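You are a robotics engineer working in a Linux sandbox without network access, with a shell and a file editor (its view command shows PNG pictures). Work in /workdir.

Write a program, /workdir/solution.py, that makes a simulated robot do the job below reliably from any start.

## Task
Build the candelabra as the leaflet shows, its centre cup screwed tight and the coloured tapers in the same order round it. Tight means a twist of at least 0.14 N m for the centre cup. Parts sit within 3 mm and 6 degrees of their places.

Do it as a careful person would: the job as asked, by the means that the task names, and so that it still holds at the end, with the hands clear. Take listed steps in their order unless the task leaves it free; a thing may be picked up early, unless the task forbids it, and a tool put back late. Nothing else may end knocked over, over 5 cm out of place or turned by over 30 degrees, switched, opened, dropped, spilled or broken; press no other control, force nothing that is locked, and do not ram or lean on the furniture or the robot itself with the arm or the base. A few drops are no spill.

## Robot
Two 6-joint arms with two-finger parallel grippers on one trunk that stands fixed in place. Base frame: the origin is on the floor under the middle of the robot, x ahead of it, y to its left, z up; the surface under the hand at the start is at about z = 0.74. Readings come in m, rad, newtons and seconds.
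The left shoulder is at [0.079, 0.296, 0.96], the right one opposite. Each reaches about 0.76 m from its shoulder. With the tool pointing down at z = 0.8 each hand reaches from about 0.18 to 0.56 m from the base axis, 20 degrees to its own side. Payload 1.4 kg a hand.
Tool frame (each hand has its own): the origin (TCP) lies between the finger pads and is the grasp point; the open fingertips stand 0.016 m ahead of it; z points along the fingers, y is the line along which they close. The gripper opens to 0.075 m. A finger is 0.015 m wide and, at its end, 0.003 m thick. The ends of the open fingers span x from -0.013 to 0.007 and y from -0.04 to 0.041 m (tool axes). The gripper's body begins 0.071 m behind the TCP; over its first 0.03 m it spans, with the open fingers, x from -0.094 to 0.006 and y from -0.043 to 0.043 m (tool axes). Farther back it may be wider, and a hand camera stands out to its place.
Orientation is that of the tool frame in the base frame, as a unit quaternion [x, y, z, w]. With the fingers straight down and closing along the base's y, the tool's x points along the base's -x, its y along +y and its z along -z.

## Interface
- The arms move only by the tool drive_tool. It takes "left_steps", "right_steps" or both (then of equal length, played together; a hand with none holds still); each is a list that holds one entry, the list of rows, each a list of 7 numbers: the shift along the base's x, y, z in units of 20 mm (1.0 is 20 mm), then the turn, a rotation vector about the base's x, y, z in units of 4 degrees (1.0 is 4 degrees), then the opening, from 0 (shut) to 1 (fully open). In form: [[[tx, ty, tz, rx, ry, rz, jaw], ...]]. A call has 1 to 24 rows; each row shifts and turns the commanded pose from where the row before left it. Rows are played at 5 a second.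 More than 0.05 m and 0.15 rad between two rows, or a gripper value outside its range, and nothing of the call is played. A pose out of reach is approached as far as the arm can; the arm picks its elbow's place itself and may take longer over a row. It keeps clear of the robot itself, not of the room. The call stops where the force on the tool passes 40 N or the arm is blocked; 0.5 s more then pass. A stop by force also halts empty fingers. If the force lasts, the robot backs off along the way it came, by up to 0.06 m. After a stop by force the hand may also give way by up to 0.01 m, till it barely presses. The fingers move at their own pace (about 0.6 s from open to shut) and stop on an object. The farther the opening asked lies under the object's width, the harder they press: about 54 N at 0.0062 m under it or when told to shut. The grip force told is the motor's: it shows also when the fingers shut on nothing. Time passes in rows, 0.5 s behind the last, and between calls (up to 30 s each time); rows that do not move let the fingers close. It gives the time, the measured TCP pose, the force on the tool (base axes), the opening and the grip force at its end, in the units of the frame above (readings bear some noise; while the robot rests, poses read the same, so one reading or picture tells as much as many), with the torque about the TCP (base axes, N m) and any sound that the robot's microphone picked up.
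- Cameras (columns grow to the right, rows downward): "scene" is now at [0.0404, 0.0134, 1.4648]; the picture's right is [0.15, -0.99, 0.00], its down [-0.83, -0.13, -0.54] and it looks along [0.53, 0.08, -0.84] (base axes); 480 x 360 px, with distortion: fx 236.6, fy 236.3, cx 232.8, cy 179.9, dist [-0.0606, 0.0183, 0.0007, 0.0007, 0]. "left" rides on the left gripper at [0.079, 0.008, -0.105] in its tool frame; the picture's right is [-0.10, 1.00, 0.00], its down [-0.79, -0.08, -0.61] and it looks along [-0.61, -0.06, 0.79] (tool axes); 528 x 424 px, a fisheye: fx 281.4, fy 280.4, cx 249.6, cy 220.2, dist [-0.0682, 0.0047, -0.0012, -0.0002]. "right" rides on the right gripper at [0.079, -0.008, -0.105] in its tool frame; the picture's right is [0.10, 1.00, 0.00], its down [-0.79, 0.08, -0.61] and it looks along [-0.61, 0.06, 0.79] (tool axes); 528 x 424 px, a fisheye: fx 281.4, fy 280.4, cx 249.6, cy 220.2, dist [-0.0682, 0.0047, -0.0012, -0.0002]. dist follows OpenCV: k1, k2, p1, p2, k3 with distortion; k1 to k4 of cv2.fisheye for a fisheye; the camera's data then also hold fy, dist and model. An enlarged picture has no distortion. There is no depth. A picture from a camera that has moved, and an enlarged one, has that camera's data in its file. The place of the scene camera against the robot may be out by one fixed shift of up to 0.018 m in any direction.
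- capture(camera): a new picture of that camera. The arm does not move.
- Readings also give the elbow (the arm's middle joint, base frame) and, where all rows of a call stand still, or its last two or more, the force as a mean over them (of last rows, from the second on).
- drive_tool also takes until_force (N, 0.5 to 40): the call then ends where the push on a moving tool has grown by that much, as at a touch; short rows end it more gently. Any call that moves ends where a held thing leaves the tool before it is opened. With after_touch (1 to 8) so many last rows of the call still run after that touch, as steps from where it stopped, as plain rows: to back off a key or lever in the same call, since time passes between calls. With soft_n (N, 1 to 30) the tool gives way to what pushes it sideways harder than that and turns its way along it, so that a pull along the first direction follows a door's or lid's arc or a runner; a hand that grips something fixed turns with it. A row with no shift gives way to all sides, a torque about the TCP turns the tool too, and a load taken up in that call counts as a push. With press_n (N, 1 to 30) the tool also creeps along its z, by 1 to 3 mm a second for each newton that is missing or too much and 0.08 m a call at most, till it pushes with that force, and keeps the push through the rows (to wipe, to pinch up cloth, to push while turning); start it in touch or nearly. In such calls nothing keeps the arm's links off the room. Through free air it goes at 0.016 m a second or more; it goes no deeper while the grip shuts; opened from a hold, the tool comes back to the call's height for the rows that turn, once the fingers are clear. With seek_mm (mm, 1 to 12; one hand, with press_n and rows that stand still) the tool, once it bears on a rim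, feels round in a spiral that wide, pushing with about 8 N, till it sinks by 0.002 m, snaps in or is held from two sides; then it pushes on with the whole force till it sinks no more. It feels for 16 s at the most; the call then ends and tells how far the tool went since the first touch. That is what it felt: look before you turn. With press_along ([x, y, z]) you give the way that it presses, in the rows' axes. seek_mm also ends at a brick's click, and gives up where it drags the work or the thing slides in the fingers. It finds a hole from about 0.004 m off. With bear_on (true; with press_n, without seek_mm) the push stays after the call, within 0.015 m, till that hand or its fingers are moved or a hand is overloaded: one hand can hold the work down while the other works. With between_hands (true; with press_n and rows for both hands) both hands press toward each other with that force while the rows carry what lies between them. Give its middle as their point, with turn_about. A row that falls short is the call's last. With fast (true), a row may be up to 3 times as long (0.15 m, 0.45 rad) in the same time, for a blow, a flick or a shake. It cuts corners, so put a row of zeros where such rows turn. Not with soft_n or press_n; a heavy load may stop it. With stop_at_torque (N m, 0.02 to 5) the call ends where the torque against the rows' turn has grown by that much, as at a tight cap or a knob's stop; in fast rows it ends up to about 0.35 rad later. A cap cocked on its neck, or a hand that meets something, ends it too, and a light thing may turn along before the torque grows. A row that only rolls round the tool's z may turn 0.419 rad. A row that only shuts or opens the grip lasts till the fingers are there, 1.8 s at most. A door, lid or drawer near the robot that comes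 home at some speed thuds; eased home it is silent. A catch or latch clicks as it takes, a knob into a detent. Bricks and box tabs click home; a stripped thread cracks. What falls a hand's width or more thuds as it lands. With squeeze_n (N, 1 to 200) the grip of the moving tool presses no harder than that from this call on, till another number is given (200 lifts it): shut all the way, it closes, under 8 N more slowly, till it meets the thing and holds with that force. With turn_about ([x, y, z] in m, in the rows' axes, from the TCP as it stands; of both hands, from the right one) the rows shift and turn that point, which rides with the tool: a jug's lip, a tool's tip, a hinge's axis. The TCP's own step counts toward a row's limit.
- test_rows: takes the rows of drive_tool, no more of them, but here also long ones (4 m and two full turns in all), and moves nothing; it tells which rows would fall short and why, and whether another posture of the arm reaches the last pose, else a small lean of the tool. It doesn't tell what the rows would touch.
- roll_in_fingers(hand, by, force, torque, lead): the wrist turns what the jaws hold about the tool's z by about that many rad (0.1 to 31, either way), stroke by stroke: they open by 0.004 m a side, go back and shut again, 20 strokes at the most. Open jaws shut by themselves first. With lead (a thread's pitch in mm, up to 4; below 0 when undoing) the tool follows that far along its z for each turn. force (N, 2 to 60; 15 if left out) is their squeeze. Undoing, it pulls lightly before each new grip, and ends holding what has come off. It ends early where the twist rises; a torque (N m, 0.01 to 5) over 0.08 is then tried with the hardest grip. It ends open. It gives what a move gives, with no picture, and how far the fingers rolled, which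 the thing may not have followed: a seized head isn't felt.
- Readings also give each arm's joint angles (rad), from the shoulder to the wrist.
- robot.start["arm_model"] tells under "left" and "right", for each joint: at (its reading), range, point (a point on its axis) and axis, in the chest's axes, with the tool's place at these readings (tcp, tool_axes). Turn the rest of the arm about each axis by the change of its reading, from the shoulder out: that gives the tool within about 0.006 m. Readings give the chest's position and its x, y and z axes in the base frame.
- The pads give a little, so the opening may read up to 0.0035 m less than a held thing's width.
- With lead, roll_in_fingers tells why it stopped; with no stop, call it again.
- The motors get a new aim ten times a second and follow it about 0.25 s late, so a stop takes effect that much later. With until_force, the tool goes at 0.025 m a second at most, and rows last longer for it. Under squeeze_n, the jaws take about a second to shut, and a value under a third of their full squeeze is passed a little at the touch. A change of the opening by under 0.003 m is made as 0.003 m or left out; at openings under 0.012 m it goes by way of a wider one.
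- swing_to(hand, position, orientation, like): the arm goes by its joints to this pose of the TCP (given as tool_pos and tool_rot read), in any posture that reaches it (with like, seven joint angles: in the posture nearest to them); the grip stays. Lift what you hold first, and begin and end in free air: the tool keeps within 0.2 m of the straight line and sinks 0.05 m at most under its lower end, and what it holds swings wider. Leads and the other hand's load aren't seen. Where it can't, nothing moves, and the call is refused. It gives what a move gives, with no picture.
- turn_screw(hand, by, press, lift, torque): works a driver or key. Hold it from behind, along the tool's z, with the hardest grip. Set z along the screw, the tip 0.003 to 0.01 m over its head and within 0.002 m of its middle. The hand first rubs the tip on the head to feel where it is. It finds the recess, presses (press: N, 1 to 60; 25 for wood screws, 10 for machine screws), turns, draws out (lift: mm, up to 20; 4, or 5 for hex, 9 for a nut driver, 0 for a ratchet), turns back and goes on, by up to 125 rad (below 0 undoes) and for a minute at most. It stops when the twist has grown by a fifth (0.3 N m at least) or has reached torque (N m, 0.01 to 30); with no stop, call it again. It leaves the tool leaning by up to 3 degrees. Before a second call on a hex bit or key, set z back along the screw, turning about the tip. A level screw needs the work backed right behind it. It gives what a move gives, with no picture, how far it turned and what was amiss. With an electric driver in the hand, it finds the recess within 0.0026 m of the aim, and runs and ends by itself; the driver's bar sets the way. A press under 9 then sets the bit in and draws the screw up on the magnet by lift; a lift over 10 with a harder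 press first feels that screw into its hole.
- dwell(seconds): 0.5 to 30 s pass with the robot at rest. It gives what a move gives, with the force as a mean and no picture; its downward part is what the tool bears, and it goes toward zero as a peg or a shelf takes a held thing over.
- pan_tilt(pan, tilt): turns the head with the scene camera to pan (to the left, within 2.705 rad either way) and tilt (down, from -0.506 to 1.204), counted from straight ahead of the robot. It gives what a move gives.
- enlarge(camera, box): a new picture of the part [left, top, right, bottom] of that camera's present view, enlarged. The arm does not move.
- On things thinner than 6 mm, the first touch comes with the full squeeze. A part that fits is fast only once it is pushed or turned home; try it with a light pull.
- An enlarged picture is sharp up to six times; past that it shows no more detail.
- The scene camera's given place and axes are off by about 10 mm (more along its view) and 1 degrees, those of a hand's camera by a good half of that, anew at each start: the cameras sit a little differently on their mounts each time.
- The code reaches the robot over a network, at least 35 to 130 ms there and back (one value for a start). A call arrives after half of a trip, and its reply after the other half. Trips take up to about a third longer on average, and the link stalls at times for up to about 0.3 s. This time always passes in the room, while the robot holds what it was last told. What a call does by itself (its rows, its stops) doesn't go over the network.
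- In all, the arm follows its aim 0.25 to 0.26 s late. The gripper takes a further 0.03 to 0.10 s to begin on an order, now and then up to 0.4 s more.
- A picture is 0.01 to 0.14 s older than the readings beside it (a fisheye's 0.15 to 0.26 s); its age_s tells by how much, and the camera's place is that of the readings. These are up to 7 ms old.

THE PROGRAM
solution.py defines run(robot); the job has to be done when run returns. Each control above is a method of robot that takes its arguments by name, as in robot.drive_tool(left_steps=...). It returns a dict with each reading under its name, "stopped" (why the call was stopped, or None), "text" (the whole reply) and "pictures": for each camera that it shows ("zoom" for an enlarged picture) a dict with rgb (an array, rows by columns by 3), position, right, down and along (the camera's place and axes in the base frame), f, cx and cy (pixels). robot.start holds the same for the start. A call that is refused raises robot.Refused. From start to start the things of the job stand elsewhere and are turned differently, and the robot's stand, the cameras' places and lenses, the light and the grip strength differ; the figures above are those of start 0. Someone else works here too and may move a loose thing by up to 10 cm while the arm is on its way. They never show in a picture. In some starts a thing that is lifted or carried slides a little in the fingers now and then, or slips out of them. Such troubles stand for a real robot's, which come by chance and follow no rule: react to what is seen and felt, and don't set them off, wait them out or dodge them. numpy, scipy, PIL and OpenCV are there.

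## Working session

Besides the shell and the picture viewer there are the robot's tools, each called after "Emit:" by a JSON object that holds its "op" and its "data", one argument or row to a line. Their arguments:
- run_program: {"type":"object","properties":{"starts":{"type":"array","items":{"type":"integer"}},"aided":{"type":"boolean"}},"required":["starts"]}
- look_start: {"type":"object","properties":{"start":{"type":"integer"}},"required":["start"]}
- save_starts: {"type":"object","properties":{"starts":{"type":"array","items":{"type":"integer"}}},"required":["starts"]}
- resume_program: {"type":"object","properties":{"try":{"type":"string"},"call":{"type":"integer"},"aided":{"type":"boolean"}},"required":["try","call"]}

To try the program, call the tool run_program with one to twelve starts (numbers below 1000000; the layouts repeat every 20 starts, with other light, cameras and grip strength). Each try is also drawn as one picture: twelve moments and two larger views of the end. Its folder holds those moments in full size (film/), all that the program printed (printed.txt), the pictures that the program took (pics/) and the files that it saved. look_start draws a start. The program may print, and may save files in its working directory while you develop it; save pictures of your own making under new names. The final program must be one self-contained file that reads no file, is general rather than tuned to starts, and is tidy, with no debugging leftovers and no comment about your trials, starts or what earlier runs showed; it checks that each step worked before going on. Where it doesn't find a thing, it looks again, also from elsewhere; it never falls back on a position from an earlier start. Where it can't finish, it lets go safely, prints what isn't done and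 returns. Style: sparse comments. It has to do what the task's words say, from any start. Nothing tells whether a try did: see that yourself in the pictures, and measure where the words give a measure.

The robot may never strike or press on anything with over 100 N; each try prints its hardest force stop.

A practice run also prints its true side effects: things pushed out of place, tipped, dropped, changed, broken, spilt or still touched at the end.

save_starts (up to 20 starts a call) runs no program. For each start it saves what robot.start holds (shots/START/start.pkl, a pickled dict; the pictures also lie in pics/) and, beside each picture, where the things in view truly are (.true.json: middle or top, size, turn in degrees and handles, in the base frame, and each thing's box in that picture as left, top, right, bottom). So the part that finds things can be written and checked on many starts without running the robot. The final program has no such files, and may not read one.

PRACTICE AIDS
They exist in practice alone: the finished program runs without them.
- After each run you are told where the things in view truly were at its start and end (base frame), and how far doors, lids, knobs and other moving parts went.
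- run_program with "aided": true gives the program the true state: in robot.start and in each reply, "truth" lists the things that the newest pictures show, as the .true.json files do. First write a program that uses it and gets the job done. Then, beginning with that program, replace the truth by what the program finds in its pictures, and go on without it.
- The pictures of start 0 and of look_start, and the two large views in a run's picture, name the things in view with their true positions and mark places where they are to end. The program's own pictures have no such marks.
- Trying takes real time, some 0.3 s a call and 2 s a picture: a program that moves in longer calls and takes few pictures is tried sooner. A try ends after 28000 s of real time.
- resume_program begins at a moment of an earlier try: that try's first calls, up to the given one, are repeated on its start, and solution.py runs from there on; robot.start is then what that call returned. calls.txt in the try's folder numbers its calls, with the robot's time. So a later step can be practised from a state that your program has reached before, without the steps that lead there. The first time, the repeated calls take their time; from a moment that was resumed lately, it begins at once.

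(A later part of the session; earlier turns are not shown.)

Emit:
{"op": "run_program", "data": {
  "starts": [76,79,1050,60,62,63,65,67,68,69,74,77]
}}

```text
start 76: the program ran to its end; ended at 1254 s after 881 calls; force stops 0; side effects: none; picture: runs/024_start76/film.png
truly, at the start (base frame, m): candelabra foot middle [0.491, 0.184, 0.794], turned 61.0 degrees; candelabra arm middle [0.384, 0.364, 0.758], turned -110.0 degrees; candelabra arm middle [0.443, 0.507, 0.78], turned 90.0 degrees; candelabra arm middle [0.495, 0.507, 0.78], turned 90.0 degrees; candelabra arm middle [0.547, 0.507, 0.78], turned 90.0 degrees; candelabra arm middle [0.661, 0.53, 0.765], turned 99.0 degrees; drip dish middle [0.39, -0.03, 0.754], turned -90.0 degrees; blue taper middle [0.61, -0.115, 0.807], turned -90.0 degrees; drip dish middle [0.39, -0.115, 0.754], turned -90.0 degrees; teal taper middle [0.55, -0.047, 0.807], turned -90.0 degrees; drip dish middle [0.575, -0.247, 0.753], turned -165.0 degrees; yellow taper middle [0.61, -0.183, 0.807], turned -90.0 degrees; drip dish middle [0.475, -0.03, 0.754], turned -90.0 degrees; orange taper middle [0.55, -0.183, 0.807], turned -90.0 degrees; drip dish middle [0.475, -0.115, 0.754], turned -90.0 degrees; pink taper middle [0.61, -0.047, 0.807], turned -90.0 degrees
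truly, at the end (base frame, m): candelabra foot middle [0.405, 0.17, 0.794], turned -28.0 degrees; candelabra arm middle [0.341, 0.138, 0.839], turned -154.0 degrees; candelabra arm middle [0.475, 0.158, 0.839], turned -10.0 degrees; candelabra arm middle [0.438, 0.233, 0.839], turned 62.0 degrees; candelabra arm middle [0.415, 0.099, 0.839], turned -82.0 degrees; candelabra arm middle [0.355, 0.221, 0.839], turned 134.0 degrees; drip dish middle [0.329, 0.247, 0.858], turned -166.0 degrees; blue taper middle [0.328, 0.249, 0.909], turned -32.0 degrees; drip dish middle [0.308, 0.121, 0.858], turned 7.0 degrees; teal taper middle [0.306, 0.121, 0.909], turned -34.0 degrees; drip dish middle [0.421, 0.063, 0.858], turned 146.0 degrees; yellow taper middle [0.421, 0.061, 0.909], turned -66.0 degrees; drip dish middle [0.456, 0.266, 0.858], turned -162.0 degrees; orange taper middle [0.514, 0.152, 0.909], turned -40.0 degrees; drip dish middle [0.512, 0.152, 0.858], turned -105.0 degrees; pink taper middle [0.456, 0.267, 0.909], turned -132.0 degrees
The candelabra is built.

start 79: the program ran to its end; ended at 1117 s after 805 calls; force stops 0; side effects: none; picture: runs/024_start79/film.png
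truly, at the start (base frame, m): candelabra foot middle [0.493, 0.128, 0.794], turned 172.0 degrees; candelabra arm middle [0.35, 0.525, 0.765], turned 64.0 degrees; candelabra arm middle [0.461, 0.472, 0.78], turned 92.0 degrees; candelabra arm middle [0.513, 0.474, 0.78], turned 92.0 degrees; candelabra arm middle [0.564, 0.476, 0.78], turned 92.0 degrees; candelabra arm middle [0.616, 0.479, 0.78], turned 92.0 degrees; drip dish middle [0.385, -0.162, 0.754], turned -94.0 degrees; blue taper middle [0.61, -0.165, 0.807], turned -90.0 degrees; drip dish middle [0.592, -0.298, 0.752], turned 39.0 degrees; teal taper middle [0.55, -0.097, 0.807], turned -90.0 degrees; drip dish middle [0.393, -0.278, 0.754], turned 46.0 degrees; yellow taper middle [0.61, -0.233, 0.807], turned -90.0 degrees; drip dish middle [0.475, -0.08, 0.754], turned -90.0 degrees; orange taper middle [0.55, -0.233, 0.807], turned -90.0 degrees; drip dish middle [0.475, -0.165, 0.754], turned -90.0 degrees; pink taper middle [0.61, -0.097, 0.807], turned -90.0 degrees
truly, at the end (base frame, m): candelabra foot middle [0.408, 0.098, 0.794], turned 174.0 degrees; candelabra arm middle [0.4, 0.027, 0.839], turned -96.0 degrees; candelabra arm middle [0.456, 0.151, 0.839], turned 48.0 degrees; candelabra arm middle [0.372, 0.16, 0.839], turned 120.0 degrees; candelabra arm middle [0.338, 0.083, 0.839], turned -168.0 degrees; candelabra arm middle [0.473, 0.069, 0.839], turned -24.0 degrees; drip dish middle [0.508, 0.054, 0.858], turned -87.0 degrees; blue taper middle [0.509, 0.054, 0.909], turned -54.0 degrees; drip dish middle [0.408, 0.098, 0.887], turned 41.0 degrees; teal taper middle [0.483, 0.179, 0.909], turned -147.0 degrees; drip dish middle [0.301, 0.075, 0.858], turned 26.0 degrees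; yellow taper middle [0.353, 0.194, 0.909], turned -30.0 degrees; drip dish middle [0.482, 0.178, 0.858], turned -147.0 degrees; orange taper middle [0.3, 0.075, 0.909], turned -33.0 degrees; drip dish middle [0.396, -0.01, 0.858], turned 82.0 degrees; pink taper middle [0.397, -0.011, 0.909], turned -82.0 degrees
The candelabra is built.

start 1050: the program ran to its end; ended at 1119 s after 764 calls; force stops 0; side effects: none; picture: runs/024_start1050/film.png
truly, at the start (base frame, m): candelabra foot middle [0.504, 0.072, 0.794], turned -59.0 degrees; candelabra arm middle [0.313, 0.412, 0.759], turned 94.0 degrees; candelabra arm middle [0.393, 0.407, 0.78], turned 90.0 degrees; candelabra arm middle [0.445, 0.407, 0.78], turned 90.0 degrees; candelabra arm middle [0.497, 0.407, 0.78], turned 90.0 degrees; candelabra arm middle [0.601, 0.267, 0.765], turned -101.0 degrees; drip dish middle [0.329, -0.099, 0.754], turned -56.0 degrees; blue taper middle [0.548, -0.222, 0.807], turned -92.0 degrees; drip dish middle [0.328, -0.214, 0.754], turned -92.0 degrees; teal taper middle [0.49, -0.152, 0.807], turned -92.0 degrees; drip dish middle [0.329, -0.316, 0.754], turned -131.0 degrees; yellow taper middle [0.545, -0.29, 0.807], turned -92.0 degrees; drip dish middle [0.416, -0.132, 0.754], turned -92.0 degrees; orange taper middle [0.485, -0.288, 0.807], turned -92.0 degrees; drip dish middle [0.413, -0.217, 0.754], turned -92.0 degrees; pink taper middle [0.55, -0.154, 0.807], turned -92.0 degrees
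truly, at the end (base frame, m): candelabra foot middle [0.365, 0.09, 0.794], turned -58.0 degrees; candelabra arm middle [0.426, 0.128, 0.839], turned 32.0 degrees; candelabra arm middle [0.294, 0.096, 0.839], turned 176.0 degrees; candelabra arm middle [0.419, 0.044, 0.839], turned -40.0 degrees; candelabra arm middle [0.348, 0.16, 0.839], turned 104.0 degrees; candelabra arm middle [0.338, 0.024, 0.839], turned -112.0 degrees; drip dish middle [0.34, 0.197, 0.858], turned 42.0 degrees; blue taper middle [0.449, 0.019, 0.909], turned -71.0 degrees; drip dish middle [0.458, 0.147, 0.858], turned -67.0 degrees; teal taper middle [0.459, 0.148, 0.909], turned -14.0 degrees; drip dish middle [0.256, 0.099, 0.858], turned -100.0 degrees; yellow taper middle [0.339, 0.197, 0.909], turned -32.0 degrees; drip dish middle [0.324, -0.011, 0.858], turned 146.0 degrees; orange taper middle [0.255, 0.099, 0.909], turned -2.0 degrees; drip dish middle [0.365, 0.09, 0.887], turned -15.0 degrees; pink taper middle [0.324, -0.012, 0.909], turned -83.0 degrees
The candelabra is built.

start 60: the program ran to its end; ended at 1152 s after 799 calls; force stops 0; side effects: none; picture: runs/024_start60/film.png
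truly, at the start (base frame, m): candelabra foot middle [0.446, 0.162, 0.794], turned 50.0 degrees; candelabra arm middle [0.351, 0.454, 0.78], turned 98.0 degrees; candelabra arm middle [0.402, 0.462, 0.78], turned 98.0 degrees; candelabra arm middle [0.454, 0.469, 0.78], turned 98.0 degrees; candelabra arm middle [0.505, 0.477, 0.78], turned 98.0 degrees; candelabra arm middle [0.557, 0.484, 0.78], turned 98.0 degrees; drip dish middle [0.34, -0.047, 0.754], turned 91.0 degrees; blue taper middle [0.56, -0.165, 0.807], turned -90.0 degrees; drip dish middle [0.326, -0.139, 0.754], turned -1.0 degrees; teal taper middle [0.5, -0.097, 0.807], turned -90.0 degrees; drip dish middle [0.505, -0.298, 0.752], turned 149.0 degrees; yellow taper middle [0.56, -0.233, 0.807], turned -90.0 degrees; drip dish middle [0.447, -0.03, 0.752], turned -70.0 degrees; orange taper middle [0.5, -0.233, 0.807], turned -90.0 degrees; drip dish middle [0.425, -0.165, 0.754], turned -90.0 degrees; pink taper middle [0.56, -0.097, 0.807], turned -90.0 degrees
truly, at the end (base frame, m): candelabra foot middle [0.378, 0.155, 0.794], turned 50.0 degrees; candelabra arm middle [0.318, 0.117, 0.839], turned -148.0 degrees; candelabra arm middle [0.323, 0.201, 0.839], turned 140.0 degrees; candelabra arm middle [0.396, 0.086, 0.839], turned -76.0 degrees; candelabra arm middle [0.404, 0.221, 0.839], turned 68.0 degrees; candelabra arm middle [0.449, 0.15, 0.839], turned -4.0 degrees; drip dish middle [0.487, 0.147, 0.858], turned 86.0 degrees; blue taper middle [0.488, 0.148, 0.909], turned -13.0 degrees; drip dish middle [0.286, 0.097, 0.858], turned 89.0 degrees; teal taper middle [0.42, 0.257, 0.909], turned -112.0 degrees; drip dish middle [0.406, 0.05, 0.858], turned 84.0 degrees; yellow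 taper middle [0.293, 0.225, 0.909], turned -84.0 degrees; drip dish middle [0.419, 0.255, 0.858], turned 163.0 degrees; orange taper middle [0.285, 0.096, 0.909], turned -28.0 degrees; drip dish middle [0.294, 0.224, 0.858], turned -144.0 degrees; pink taper middle [0.405, 0.048, 0.909], turned -61.0 degrees
The candelabra is built.

start 62: the program ran to its end; ended at 1424 s after 983 calls; force stops 0; side effects: none; picture: runs/024_start62/film.png
truly, at the start (base frame, m): candelabra foot middle [0.497, 0.048, 0.794], turned 27.0 degrees; candelabra arm middle [0.366, 0.442, 0.78], turned 90.0 degrees; candelabra arm middle [0.418, 0.442, 0.78], turned 90.0 degrees; candelabra arm middle [0.47, 0.443, 0.78], turned 90.0 degrees; candelabra arm middle [0.522, 0.443, 0.78], turned 90.0 degrees; candelabra arm middle [0.626, 0.385, 0.759], turned 100.0 degrees; drip dish middle [0.398, -0.119, 0.754], turned 98.0 degrees; blue taper middle [0.61, -0.221, 0.807], turned -91.0 degrees; drip dish middle [0.377, -0.244, 0.754], turned -50.0 degrees; teal taper middle [0.551, -0.151, 0.807], turned -91.0 degrees; drip dish middle [0.389, -0.35, 0.752], turned 20.0 degrees; yellow taper middle [0.608, -0.289, 0.807], turned -91.0 degrees; drip dish middle [0.477, -0.133, 0.754], turned -91.0 degrees; orange taper middle [0.548, -0.287, 0.807], turned -91.0 degrees; drip dish middle [0.475, -0.218, 0.754], turned -91.0 degrees; pink taper middle [0.611, -0.153, 0.807], turned -91.0 degrees
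truly, at the end (base frame, m): candelabra foot middle [0.396, 0.075, 0.794], turned 92.0 degrees; candelabra arm middle [0.325, 0.073, 0.839], turned -178.0 degrees; candelabra arm middle [0.452, 0.119, 0.839], turned 38.0 degrees; candelabra arm middle [0.376, 0.007, 0.839], turned -106.0 degrees; candelabra arm middle [0.372, 0.142, 0.839], turned 110.0 degrees; candelabra arm middle [0.455, 0.035, 0.839], turned -34.0 degrees; drip dish middle [0.481, 0.142, 0.858], turned -79.0 degrees; blue taper middle [0.487, 0.013, 0.909], turned -50.0 degrees; drip dish middle [0.287, 0.071, 0.858], turned 28.0 degrees; teal taper middle [0.483, 0.142, 0.909], turned -7.0 degrees; drip dish middle [0.486, 0.014, 0.858], turned 134.0 degrees; yellow taper middle [0.359, 0.179, 0.909], turned -39.0 degrees; drip dish middle [0.396, 0.075, 0.887], turned -43.0 degrees; orange taper middle [0.286, 0.072, 0.909], turned -28.0 degrees; drip dish middle [0.359, 0.178, 0.858], turned -17.0 degrees; pink taper middle [0.365, -0.031, 0.909], turned -69.0 degrees
The candelabra is built.

start 63: the program ran to its end; ended at 1232 s after 905 calls; force stops 0; side effects: none; picture: runs/024_start63/film.png
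truly, at the start (base frame, m): candelabra foot middle [0.516, 0.082, 0.794], turned -45.0 degrees; candelabra arm middle [0.341, 0.357, 0.78], turned 90.0 degrees; candelabra arm middle [0.393, 0.357, 0.78], turned 90.0 degrees; candelabra arm middle [0.445, 0.357, 0.78], turned 90.0 degrees; candelabra arm middle [0.497, 0.357, 0.78], turned 90.0 degrees; candelabra arm middle [0.603, 0.405, 0.765], turned -83.0 degrees; drip dish middle [0.341, -0.136, 0.754], turned -5.0 degrees; blue taper middle [0.558, -0.276, 0.807], turned -93.0 degrees; drip dish middle [0.338, -0.263, 0.754], turned -93.0 degrees; teal taper middle [0.502, -0.205, 0.807], turned -93.0 degrees; drip dish middle [0.333, -0.348, 0.754], turned -93.0 degrees; yellow taper middle [0.554, -0.344, 0.807], turned -93.0 degrees; drip dish middle [0.428, -0.183, 0.754], turned -93.0 degrees; orange taper middle [0.494, -0.34, 0.807], turned -93.0 degrees; drip dish middle [0.423, -0.268, 0.754], turned -93.0 degrees; pink taper middle [0.562, -0.208, 0.807], turned -93.0 degrees
truly, at the end (base frame, m): candelabra foot middle [0.367, 0.07, 0.794], turned -30.0 degrees; candelabra arm middle [0.375, -0.001, 0.839], turned -84.0 degrees; candelabra arm middle [0.437, 0.055, 0.839], turned -12.0 degrees; candelabra arm middle [0.32, 0.123, 0.839], turned 132.0 degrees; candelabra arm middle [0.403, 0.131, 0.839], turned 60.0 degrees; candelabra arm middle [0.302, 0.041, 0.839], turned -156.0 degrees; drip dish middle [0.422, 0.164, 0.858], turned -36.0 degrees; blue taper middle [0.475, 0.047, 0.909], turned -42.0 degrees; drip dish middle [0.267, 0.026, 0.858], turned -130.0 degrees; teal taper middle [0.423, 0.165, 0.909], turned -59.0 degrees; drip dish middle [0.378, -0.039, 0.858], turned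 -72.0 degrees; yellow taper middle [0.294, 0.153, 0.909], turned -18.0 degrees; drip dish middle [0.368, 0.071, 0.887], turned -34.0 degrees; orange taper middle [0.266, 0.027, 0.909], turned -6.0 degrees; drip dish middle [0.295, 0.152, 0.858], turned 7.0 degrees; pink taper middle [0.379, -0.04, 0.909], turned -84.0 degrees
The candelabra is built.

start 65: the program ran to its end; ended at 1092 s after 775 calls; force stops 0; side effects: none; picture: runs/024_start65/film.png
truly, at the start (base frame, m): candelabra foot middle [0.459, 0.15, 0.794], turned -16.0 degrees; candelabra arm middle [0.335, 0.514, 0.78], turned 91.0 degrees; candelabra arm middle [0.527, 0.339, 0.759], turned 117.0 degrees; candelabra arm middle [0.439, 0.516, 0.78], turned 91.0 degrees; candelabra arm middle [0.491, 0.517, 0.78], turned 91.0 degrees; candelabra arm middle [0.543, 0.517, 0.78], turned 91.0 degrees; drip dish middle [0.334, 0.003, 0.754], turned -64.0 degrees; blue taper middle [0.56, -0.115, 0.807], turned -90.0 degrees; drip dish middle [0.329, -0.085, 0.754], turned 90.0 degrees; teal taper middle [0.5, -0.047, 0.807], turned -90.0 degrees; drip dish middle [0.34, -0.2, 0.754], turned -90.0 degrees; yellow taper middle [0.56, -0.183, 0.807], turned -90.0 degrees; drip dish middle [0.425, -0.03, 0.754], turned -90.0 degrees; orange taper middle [0.5, -0.183, 0.807], turned -90.0 degrees; drip dish middle [0.425, -0.115, 0.754], turned -90.0 degrees; pink taper middle [0.56, -0.047, 0.807], turned -90.0 degrees
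truly, at the end (base frame, m): candelabra foot middle [0.344, 0.176, 0.794], turned -16.0 degrees; candelabra arm middle [0.288, 0.132, 0.839], turned -142.0 degrees; candelabra arm middle [0.364, 0.244, 0.839], turned 74.0 degrees; candelabra arm middle [0.368, 0.109, 0.839], turned -70.0 degrees; candelabra arm middle [0.415, 0.178, 0.839], turned 2.0 degrees; candelabra arm middle [0.285, 0.216, 0.839], turned 146.0 degrees; drip dish middle [0.375, 0.28, 0.858], turned 70.0 degrees; blue taper middle [0.454, 0.179, 0.909], turned -27.0 degrees; drip dish middle [0.382, 0.073, 0.858], turned 19.0 degrees; teal taper middle [0.375, 0.282, 0.909], turned -137.0 degrees; drip dish middle [0.453, 0.179, 0.858], turned -89.0 degrees; yellow taper middle [0.253, 0.238, 0.909], turned -78.0 degrees; drip dish middle [0.254, 0.238, 0.858], turned 146.0 degrees; orange taper middle [0.258, 0.107, 0.909], turned -8.0 degrees; drip dish middle [0.344, 0.177, 0.887], turned 0.0 degrees; pink taper middle [0.382, 0.072, 0.909], turned -70.0 degrees
The candelabra is built.

start 67: the program ran to its end; ended at 1314 s after 858 calls; force stops 0; side effects: none; picture: runs/024_start67/film.png
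truly, at the start (base frame, m): candelabra foot middle [0.49, 0.117, 0.794], turned 33.0 degrees; candelabra arm middle [0.278, 0.438, 0.753], turned 71.0 degrees; candelabra arm middle [0.418, 0.438, 0.78], turned 100.0 degrees; candelabra arm middle [0.469, 0.447, 0.78], turned 100.0 degrees; candelabra arm middle [0.521, 0.456, 0.78], turned 100.0 degrees; candelabra arm middle [0.572, 0.465, 0.78], turned 100.0 degrees; drip dish middle [0.333, -0.083, 0.753], turned 152.0 degrees; blue taper middle [0.558, -0.22, 0.807], turned -92.0 degrees; drip dish middle [0.34, -0.18, 0.754], turned -94.0 degrees; teal taper middle [0.5, -0.15, 0.807], turned -92.0 degrees; drip dish middle [0.548, -0.347, 0.754], turned 73.0 degrees; yellow taper middle [0.555, -0.287, 0.807], turned -92.0 degrees; drip dish middle [0.47, -0.094, 0.754], turned 172.0 degrees; orange taper middle [0.495, -0.286, 0.807], turned -92.0 degrees; drip dish middle [0.423, -0.215, 0.754], turned -92.0 degrees; pink taper middle [0.56, -0.152, 0.807], turned -92.0 degrees
truly, at the end (base frame, m): candelabra foot middle [0.357, 0.1, 0.794], turned 33.0 degrees; candelabra arm middle [0.288, 0.082, 0.839], turned -165.0 degrees; candelabra arm middle [0.353, 0.029, 0.839], turned -93.0 degrees; candelabra arm middle [0.403, 0.155, 0.839], turned 51.0 degrees; candelabra arm middle [0.319, 0.16, 0.839], turned 123.0 degrees; candelabra arm middle [0.424, 0.075, 0.839], turned -21.0 degrees; drip dish middle [0.458, 0.06, 0.858], turned 172.0 degrees; blue taper middle [0.46, 0.061, 0.909], turned -51.0 degrees; drip dish middle [0.252, 0.072, 0.858], turned 25.0 degrees; teal taper middle [0.429, 0.184, 0.909], turned -145.0 degrees; drip dish middle [0.428, 0.184, 0.858], turned 137.0 degrees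; yellow taper middle [0.298, 0.194, 0.909], turned -27.0 degrees; drip dish middle [0.352, -0.009, 0.858], turned 88.0 degrees; orange taper middle [0.25, 0.073, 0.909], turned -16.0 degrees; drip dish middle [0.299, 0.193, 0.858], turned 10.0 degrees; pink taper middle [0.351, -0.01, 0.909], turned -79.0 degrees
The candelabra is built.

start 68: the program ran to its end; ended at 1131 s after 761 calls; force stops 0; side effects: none; picture: runs/024_start68/film.png
truly, at the start (base frame, m): candelabra foot middle [0.525, 0.138, 0.794], turned -108.0 degrees; candelabra arm middle [0.265, 0.424, 0.753], turned 66.0 degrees; candelabra arm middle [0.406, 0.41, 0.78], turned 99.0 degrees; candelabra arm middle [0.458, 0.418, 0.78], turned 99.0 degrees; candelabra arm middle [0.509, 0.426, 0.78], turned 99.0 degrees; candelabra arm middle [0.561, 0.433, 0.78], turned 99.0 degrees; drip dish middle [0.33, -0.148, 0.754], turned -87.0 degrees; blue taper middle [0.554, -0.221, 0.807], turned -87.0 degrees; drip dish middle [0.335, -0.233, 0.754], turned -87.0 degrees; teal taper middle [0.491, -0.156, 0.807], turned -87.0 degrees; drip dish middle [0.339, -0.318, 0.754], turned -87.0 degrees; yellow taper middle [0.558, -0.289, 0.807], turned -87.0 degrees; drip dish middle [0.415, -0.143, 0.754], turned -87.0 degrees; orange taper middle [0.498, -0.292, 0.807], turned -87.0 degrees; drip dish middle [0.419, -0.228, 0.754], turned -87.0 degrees; pink taper middle [0.55, -0.153, 0.807], turned -87.0 degrees
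truly, at the end (base frame, m): candelabra foot middle [0.361, 0.071, 0.794], turned 159.0 degrees; candelabra arm middle [0.343, 0.139, 0.839], turned 105.0 degrees; candelabra arm middle [0.417, 0.026, 0.839], turned -39.0 degrees; candelabra arm middle [0.29, 0.074, 0.839], turned 177.0 degrees; candelabra arm middle [0.421, 0.109, 0.839], turned 33.0 degrees; candelabra arm middle [0.336, 0.004, 0.839], turned -111.0 degrees; drip dish middle [0.453, 0.13, 0.858], turned -119.0 degrees; blue taper middle [0.252, 0.077, 0.909], turned -3.0 degrees; drip dish middle [0.252, 0.077, 0.858], turned 16.0 degrees; teal taper middle [0.322, -0.032, 0.909], turned -38.0 degrees; drip dish middle [0.361, 0.07, 0.887], turned -53.0 degrees; yellow taper middle [0.448, 0.001, 0.909], turned -69.0 degrees; drip dish middle [0.333, 0.176, 0.858], turned 3.0 degrees; orange taper middle [0.454, 0.131, 0.909], turned -11.0 degrees; drip dish middle [0.322, -0.03, 0.858], turned 98.0 degrees; pink taper middle [0.333, 0.177, 0.909], turned -29.0 degrees
The candelabra is built.

start 69: the program ran to its end; ended at 1188 s after 819 calls; force stops 0; side effects: none; picture: runs/024_start69/film.png
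truly, at the start (base frame, m): candelabra foot middle [0.442, 0.15, 0.794], turned 177.0 degrees; candelabra arm middle [0.357, 0.332, 0.759], turned 93.0 degrees; candelabra arm middle [0.386, 0.481, 0.78], turned 97.0 degrees; candelabra arm middle [0.437, 0.487, 0.78], turned 97.0 degrees; candelabra arm middle [0.489, 0.493, 0.78], turned 97.0 degrees; candelabra arm middle [0.541, 0.499, 0.78], turned 97.0 degrees; drip dish middle [0.34, -0.08, 0.754], turned -90.0 degrees; blue taper middle [0.56, -0.165, 0.807], turned -90.0 degrees; drip dish middle [0.34, -0.165, 0.754], turned -90.0 degrees; teal taper middle [0.5, -0.097, 0.807], turned -90.0 degrees; drip dish middle [0.33, -0.272, 0.754], turned -121.0 degrees; yellow taper middle [0.56, -0.233, 0.807], turned -90.0 degrees; drip dish middle [0.431, -0.052, 0.754], turned -178.0 degrees; orange taper middle [0.5, -0.233, 0.807], turned -90.0 degrees; drip dish middle [0.425, -0.165, 0.754], turned -90.0 degrees; pink taper middle [0.56, -0.097, 0.807], turned -90.0 degrees
truly, at the end (base frame, m): candelabra foot middle [0.352, 0.127, 0.794], turned -169.0 degrees; candelabra arm middle [0.383, 0.191, 0.839], turned 65.0 degrees; candelabra arm middle [0.29, 0.093, 0.839], turned -151.0 degrees; candelabra arm middle [0.366, 0.057, 0.839], turned -79.0 degrees; candelabra arm middle [0.301, 0.176, 0.839], turned 137.0 degrees; candelabra arm middle [0.423, 0.118, 0.839], turned -7.0 degrees; drip dish middle [0.256, 0.074, 0.858], turned -2.0 degrees; blue taper middle [0.462, 0.113, 0.909], turned -37.0 degrees; drip dish middle [0.374, 0.02, 0.858], turned -81.0 degrees; teal taper middle [0.4, 0.226, 0.909], turned -145.0 degrees; drip dish middle [0.273, 0.202, 0.858], turned -106.0 degrees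; yellow taper middle [0.272, 0.203, 0.909], turned -13.0 degrees; drip dish middle [0.399, 0.225, 0.858], turned 44.0 degrees; orange taper middle [0.256, 0.074, 0.909], turned -1.0 degrees; drip dish middle [0.461, 0.113, 0.858], turned 37.0 degrees; pink taper middle [0.373, 0.018, 0.909], turned -80.0 degrees
The candelabra is built.

start 74: the program ran to its end; ended at 1229 s after 761 calls; force stops 0; side effects: none; picture: runs/024_start74/film.png
truly, at the start (base frame, m): candelabra foot middle [0.506, 0.02, 0.794], turned 127.0 degrees; candelabra arm middle [0.357, 0.354, 0.759], turned -26.0 degrees; candelabra arm middle [0.435, 0.354, 0.78], turned 85.0 degrees; candelabra arm middle [0.487, 0.35, 0.78], turned 85.0 degrees; candelabra arm middle [0.538, 0.345, 0.78], turned 85.0 degrees; candelabra arm middle [0.671, 0.319, 0.753], turned -116.0 degrees; drip dish middle [0.378, -0.257, 0.754], turned -88.0 degrees; blue taper middle [0.601, -0.333, 0.807], turned -88.0 degrees; drip dish middle [0.381, -0.342, 0.754], turned -88.0 degrees; teal taper middle [0.538, -0.267, 0.807], turned -88.0 degrees; drip dish middle [0.385, -0.427, 0.754], turned -88.0 degrees; yellow taper middle [0.604, -0.401, 0.807], turned -88.0 degrees; drip dish middle [0.511, -0.203, 0.752], turned -146.0 degrees; orange taper middle [0.544, -0.403, 0.807], turned -88.0 degrees; drip dish middle [0.466, -0.338, 0.754], turned -88.0 degrees; pink taper middle [0.598, -0.265, 0.807], turned -88.0 degrees
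truly, at the end (base frame, m): candelabra foot middle [0.406, 0.083, 0.794], turned 25.0 degrees; candelabra arm middle [0.336, 0.074, 0.839], turned -173.0 degrees; candelabra arm middle [0.459, 0.131, 0.839], turned 43.0 degrees; candelabra arm middle [0.376, 0.148, 0.839], turned 115.0 degrees; candelabra arm middle [0.393, 0.013, 0.839], turned -101.0 degrees; candelabra arm middle [0.469, 0.049, 0.839], turned -29.0 degrees; drip dish middle [0.487, 0.157, 0.858], turned -90.0 degrees; blue taper middle [0.503, 0.03, 0.909], turned -60.0 degrees; drip dish middle [0.386, -0.024, 0.858], turned -56.0 degrees; teal taper middle [0.487, 0.158, 0.909], turned -103.0 degrees; drip dish middle [0.502, 0.03, 0.858], turned 18.0 degrees; yellow taper middle [0.359, 0.183, 0.909], turned -35.0 degrees; drip dish middle [0.299, 0.07, 0.858], turned -174.0 degrees; orange taper middle [0.297, 0.07, 0.909], turned -23.0 degrees; drip dish middle [0.406, 0.082, 0.887], turned -13.0 degrees; pink taper middle [0.385, -0.025, 0.909], turned -86.0 degrees
The candelabra is built.

start 77: the program ran to its end; ended at 1297 s after 851 calls; force stops 0; side effects: none; picture: runs/024_start77/film.png
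truly, at the start (base frame, m): candelabra foot middle [0.523, 0.034, 0.794], turned 36.0 degrees; candelabra arm middle [0.342, 0.238, 0.76], turned 86.0 degrees; candelabra arm middle [0.357, 0.392, 0.78], turned 86.0 degrees; candelabra arm middle [0.409, 0.388, 0.78], turned 86.0 degrees; candelabra arm middle [0.461, 0.385, 0.78], turned 86.0 degrees; candelabra arm middle [0.609, 0.338, 0.765], turned 109.0 degrees; drip dish middle [0.34, -0.152, 0.754], turned -172.0 degrees; blue taper middle [0.557, -0.27, 0.807], turned -92.0 degrees; drip dish middle [0.338, -0.262, 0.754], turned -92.0 degrees; teal taper middle [0.5, -0.2, 0.807], turned -92.0 degrees; drip dish middle [0.327, -0.391, 0.753], turned 49.0 degrees; yellow taper middle [0.555, -0.338, 0.807], turned -92.0 degrees; drip dish middle [0.426, -0.18, 0.754], turned -92.0 degrees; orange taper middle [0.495, -0.335, 0.807], turned -92.0 degrees; drip dish middle [0.423, -0.265, 0.754], turned -92.0 degrees; pink taper middle [0.56, -0.202, 0.807], turned -92.0 degrees
truly, at the end (base frame, m): candelabra foot middle [0.348, 0.066, 0.794], turned 13.0 degrees; candelabra arm middle [0.277, 0.073, 0.839], turned 175.0 degrees; candelabra arm middle [0.32, 0.001, 0.839], turned -113.0 degrees; candelabra arm middle [0.409, 0.103, 0.839], turned 31.0 degrees; candelabra arm middle [0.332, 0.136, 0.839], turned 103.0 degrees; candelabra arm middle [0.401, 0.019, 0.839], turned -41.0 degrees; drip dish middle [0.347, 0.067, 0.887], turned 129.0 degrees; blue taper middle [0.442, 0.123, 0.909], turned -15.0 degrees; drip dish middle [0.239, 0.077, 0.858], turned 23.0 degrees; teal taper middle [0.323, 0.174, 0.909], turned -32.0 degrees; drip dish middle [0.324, 0.173, 0.858], turned -143.0 degrees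; yellow taper middle [0.238, 0.076, 0.909], turned 10.0 degrees; drip dish middle [0.43, -0.006, 0.858], turned 73.0 degrees; orange taper middle [0.306, -0.035, 0.909], turned -23.0 degrees; drip dish middle [0.441, 0.123, 0.858], turned -3.0 degrees; pink taper middle [0.431, -0.006, 0.909], turned -86.0 degrees
The candelabra is built.
```

```bash
cd /workdir; python3 dev/sm.py 024 | awk '/^024/ || /\[|CROOKED|SOUND|l#|s#|LOST/' | cut -c1-300
```

```text
024_start1050 S19/0 s#15 
 L centre cup t0 l30 m#211 (13 6) ok s#228 tq0.29@99.54 tq0.26@99.74 tq0.28@99.40 tq0.40@99.75 
 L dish t0 l30 LOST#462 [dish?.#462] S19/9 
 R pink t1 l30 m#729 (23 23 21 14 -1) ok S19/18 [The candelabra is built.#764]
024_start60 S19/0 s#15 
 L centre cup t0 l30 m#207 (13 6) ok s#223 tq0.28@100.09 tq0.29@100.12 tq0.26@100.09 tq0.59@99.89 
 L teal t1 l45 m#766 (21 16 c14 1 c-0) ok S19/18 [The candelabra is built.#799]
024_start62 S19/0 s#15 
 L arm t44 l20 m#37 [left arm was stopped: stopped in row 5 (#38] S19/0 
 L arm t3 l20 m#201 (22 22 22 21 c21 22 23 15 r0) ok l#256 S19/4 l#277 S19/4 s#290 
 L centre cup t1 l30 m#365 (14 5) ok s#380 tq0.31@99.84 tq0.34@99.50 tq0.35@99.31 tq0.50@100.53 
 L dish t1 l30 m#634 [left arm was stopped: stopped in row 6 (#635] S19/9 
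 R dish t1 l15 m#678 (22 12 2 c1) ok LOST#705 [dish?.#705] S19/11 LOST#718 [dish?.#718] S19/11 l#735 S19/11 
 R pink t2 l30 m#949 (22 22 22 14 -2) ok S19/18 [The candelabra is built.#983]
024_start63 S19/0 s#19 
 L arm t3 l20 m#42 (22 20 c20 23 20 c20 22 24 24 20 c20) [arm does not go in.#87] S19/0 m#97 (23 12 r-0) ok 
 L centre cup t1 l30 m#281 (15 5) ok s#298 tq0.29@99.90 tq0.26@100.07 tq0.50@99.97 
 R orange t0 l30 m#830 (22 23 18 c18 23 25 21 18 c18 24 22 22 18 c14 -2) ok S19/18 [The candelabra is built.#905]
024_start65 S19/0 s#15 
 L arm t3 l20 [left arm was stopped: stopped in row 6 (#62] S19/1 
 L centre cup t1 l30 m#223 (13 5) ok s#240 tq0.31@100.57 tq0.28@100.80 tq0.40@100.61 
 L teal t0 l45 m#745 (22 21 12 -1) ok S19/18 [The candelabra is built.#775]
024_start67 S19/0 s#15 
 L arm t90 l50 m#38 (24 21 c21 24 25 21 c21 24 25 21 c21) [arm does not go in.#87] S19/0 m#96 (24 13 r-1) ok 
 L centre cup t0 l30 m#242 (13 6) ok s#259 tq0.28@99.94 tq0.36@99.85 
 R dish t1 l15 LOST#461 [dish?.#461] S19/9 
 R dish t1 l45 LOST#544 [dish?.#544] S19/11 LOST#555 [dish?.#555] S19/11 LOST#567 [dish?.#567] S19/11 [no hand can take dish.#579] S19/11 LOST#591 [dish?.#591] S19/11 l#612 S19/11 
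 L teal t0 l60 m#826 (22 22 15 -2) ok S19/18 [The candelabra is built.#858]
024_start68 S19/0 s#15 
 L arm t3 l30 m#80 (22 16 r-0) ok s#101 
 L centre cup t1 l30 m#234 (13 15 4) ok s#254 tq0.29@99.86 tq0.26@100.05 tq0.47@100.11 
 R teal t0 l30 m#729 (24 23 22 12 -2) ok S19/18 [The candelabra is built.#761]
024_start69 S19/0 s#15 
 L arm t3 l30 m#67 (24 22 20 c20 25 20 c20 25 25 20 c20) [arm does not go in.#111] S19/1 m#121 (22 25 25 14 r-0) ok 
 L centre cup t2 l30 m#248 (12 13 5) ok s#270 tq0.27@99.92 tq0.27@99.93 tq0.34@100.03 tq0.27@100.47 tq0.40@100.33 
 L teal t0 l45 m#783 (22 23 22 10 -1) ok S19/18 [The candelabra is built.#819]
024_start74 S19/0 s#15 
 L arm t3 l20 m#37 (22 14 r-0) ok s#57 
 L arm t3 l20 m#136 (23 24 16 r0) ok l#170 S19/4 l#190 S19/4 
 L centre cup t1 l30 m#244 (15 14 6 6 c6 c2) ok s#271 tq0.33@100.18 tq0.34@100.11 tq0.41@99.98 
 R teal t0 l60 m#706 [teal can't be put in as it is held.#706] S19/17 l#714 S19/17 
 L teal t0 l45 m#738 (25 11 -1) ok S19/18 [The candelabra is built.#761]
024_start76 S19/0 s#15 
 L arm t3 l20 m#144 (24 15 r-0) ok s#163 s#177 
 L centre cup t1 l30 m#238 (12 6) ok s#254 tq0.28@99.60 tq0.42@99.72 
 R dish t1 l45 LOST#453 [dish?.#453] S19/8 
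 R blue t1 l60 m#669 (20 24 24 13 3 c2 c-0) CROOKED 
 L pink t0 l60 m#855 (24 8 -2) ok S19/18 [The candelabra is built.#881]
024_start77 S19/0 s#15 
 L arm t14 l30 m#73 (21 24 20 c21 24 16 r-0) ok s#110 
 L arm t3 l20 m#191 (23 22 13 r0) ok l#221 S19/4 
 L centre cup t0 l30 m#280 (15 3) ok s#294 tq0.32@99.57 tq0.26@99.66 tq0.46@99.62 
 R orange t0 l30 m#816 (21 22 24 7 -3) ok S19/18 [The candelabra is built.#851]
024_start79 S19/0 s#15 
 L centre cup t1 l30 m#244 (14 4) ok s#257 tq0.29@100.33 tq0.37@100.03 
 L teal t0 l60 m#769 (22 22 23 9 -1) ok S19/18 [The candelabra is built.#805]
```

```bash
cd /workdir && python3 - <<'E'
import cv2,glob,numpy as np
ims=[]
for d in sorted(glob.glob('runs/024_*')):
    f=sorted(glob.glob(d+'/m0*.png')+glob.glob(d+'/m1*.png'))[-1]; im=cv2.imread(f)
    import pickle
    hsv=cv2.cvtColor(im,cv2.COLOR_BGR2HSV)
    D=pickle.load(open(d+'/looks.pkl','rb')); s=D['surveys'][-1]
    T=s['head']@s['mount']; p=[t for n,t,o in s['found'] if n=='foot'][0][:3,3]+(0,0,.14)
    c=(p-T[:3,3])@T[:3,:3]; x,y=(c[:2]/c[2]*s['f']+s['centre']).astype(int)
    im=np.pad(im,((240,240),(240,240),(0,0)))[y+20:y+460,x+20:x+460].copy(); cv2.putText(im,d[9:],(5,25),0,.8,(255,255,255),2); ims.append(im)
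cv2.imwrite('tmp/a.png',np.vstack([np.hstack(ims[i:i+4]) for i in (0,4,8)]))
E
```

```text
(no output)
```

View /workdir/tmp/a.png

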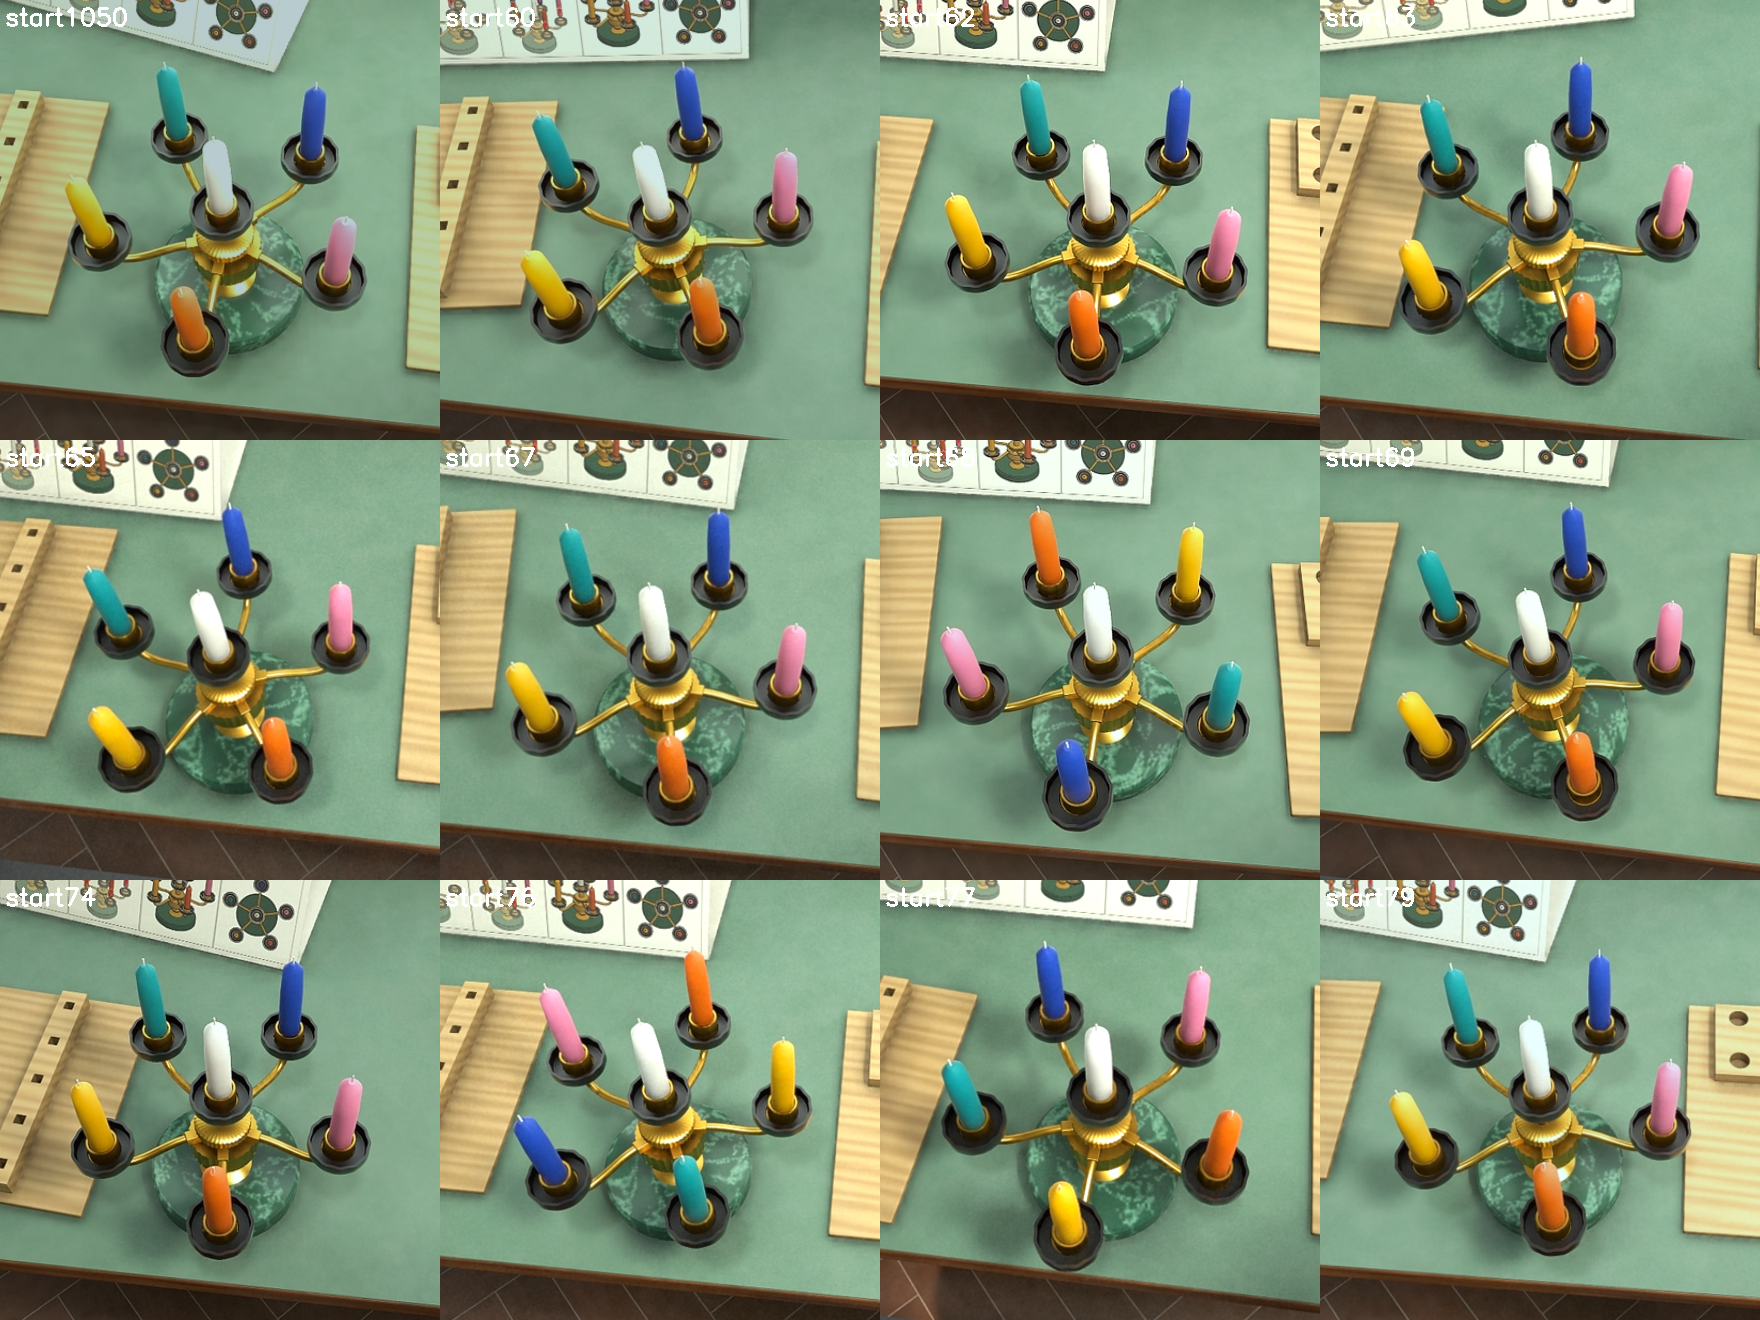

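```bash
cd /workdir && grep -hE "LOST|next_move.*dish.*tilt [1-9]" runs/024_start67/log.txt | cut -c1-200; grep -hE "LOST" runs/024_start{62,76,1050}/log.txt | cut -c1-200; python3 - <<'E'
import cv2,numpy as np
L=[('67',461),('67',544),('67',555),('67',567),('67',591),('62',705),('62',718),('76',453),('1050',462)]
ims=[cv2.resize(cv2.imread(f'runs/024_start{r}/o{c:04d}.jpg'),(600,480)) for r,c in L]
cv2.imwrite('tmp/a.png',np.vstack([np.hstack(ims[i:i+3]) for i in (0,3,6)]))
E
```

```text
   next_move right dish at [0.347 -0.086 0.747] tilt 15 lean 45 -> [0.474 0.059 0.850]
   next_move right dish at [0.438 -0.215 0.747] tilt 1 lean 30 -> [0.313 0.189 0.853]
   next_move right dish at [0.379 -0.319 0.748] tilt 1 lean 30 -> [0.371 0.099 0.881]
   next_move right dish at [0.355 -0.181 0.747] tilt 1 lean 15 -> [0.269 0.070 0.857]
LOOK #461 LOST dish moved [0.0 0.0 0.0] [0.0 0.0 0.0] di0.08/264 bo0.69/69 wh0.00/0 te0.00/0 di0.00/0 0.8s
   next_move right dish at [0.380 -0.245 0.747] tilt 1 lean 15 -> [0.267 0.073 0.852]
   next_move right dish at [0.484 -0.093 0.747] tilt 1 lean 15 -> [0.366 -0.009 0.851]
   next_move right dish at [0.557 -0.339 0.748] tilt 1 lean 45 -> [0.440 0.185 0.853]
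LOOK #544 LOST dish moved [0.0 0.0 0.0] [0.0 0.0 0.0] di0.31/216 bo0.59/162 ye0.82/102 or0.82/64 bl0.82/48 1.5s
LOOK #555 LOST dish moved [0.0 0.0 0.0] [0.0 0.0 0.0] di0.41/275 bo0.60/89 ye0.77/89 or0.53/8 bl0.00/0 0.6s
LOOK #567 LOST dish moved [0.0 0.0 0.0] [0.0 0.0 0.0] di0.41/279 bo0.60/90 ye0.76/89 or0.53/8 bl0.00/0 0.8s
LOOK #591 LOST dish moved [0.0 0.0 0.0] [0.0 0.0 0.0] di0.35/192 bo0.62/275 ye0.81/89 or0.81/83 bl0.00/0 1.4s
LOOK #705 LOST dish moved [0.0 0.0 0.0] [0.0 0.0 0.0] di0.36/185 bo0.77/39 ar0.00/0 di0.00/0 ar0.00/0 0.5s
LOOK #718 LOST dish moved [0.0 0.0 0.0] [0.0 0.0 0.0] di0.36/186 bo0.64/260 ar0.00/0 di0.00/0 ar0.00/0 0.7s
LOOK #453 LOST dish moved [0.0 0.0 0.0] [0.0 0.0 0.0] di0.23/150 bo0.73/158 or0.77/73 di0.78/58 wh0.00/0 1.1s
LOOK #462 LOST dish moved [0.0 0.0 0.0] [0.0 0.0 0.0] di0.11/260 bo0.74/145 te0.82/59 di0.56/58 wh0.68/50 1.5s
```

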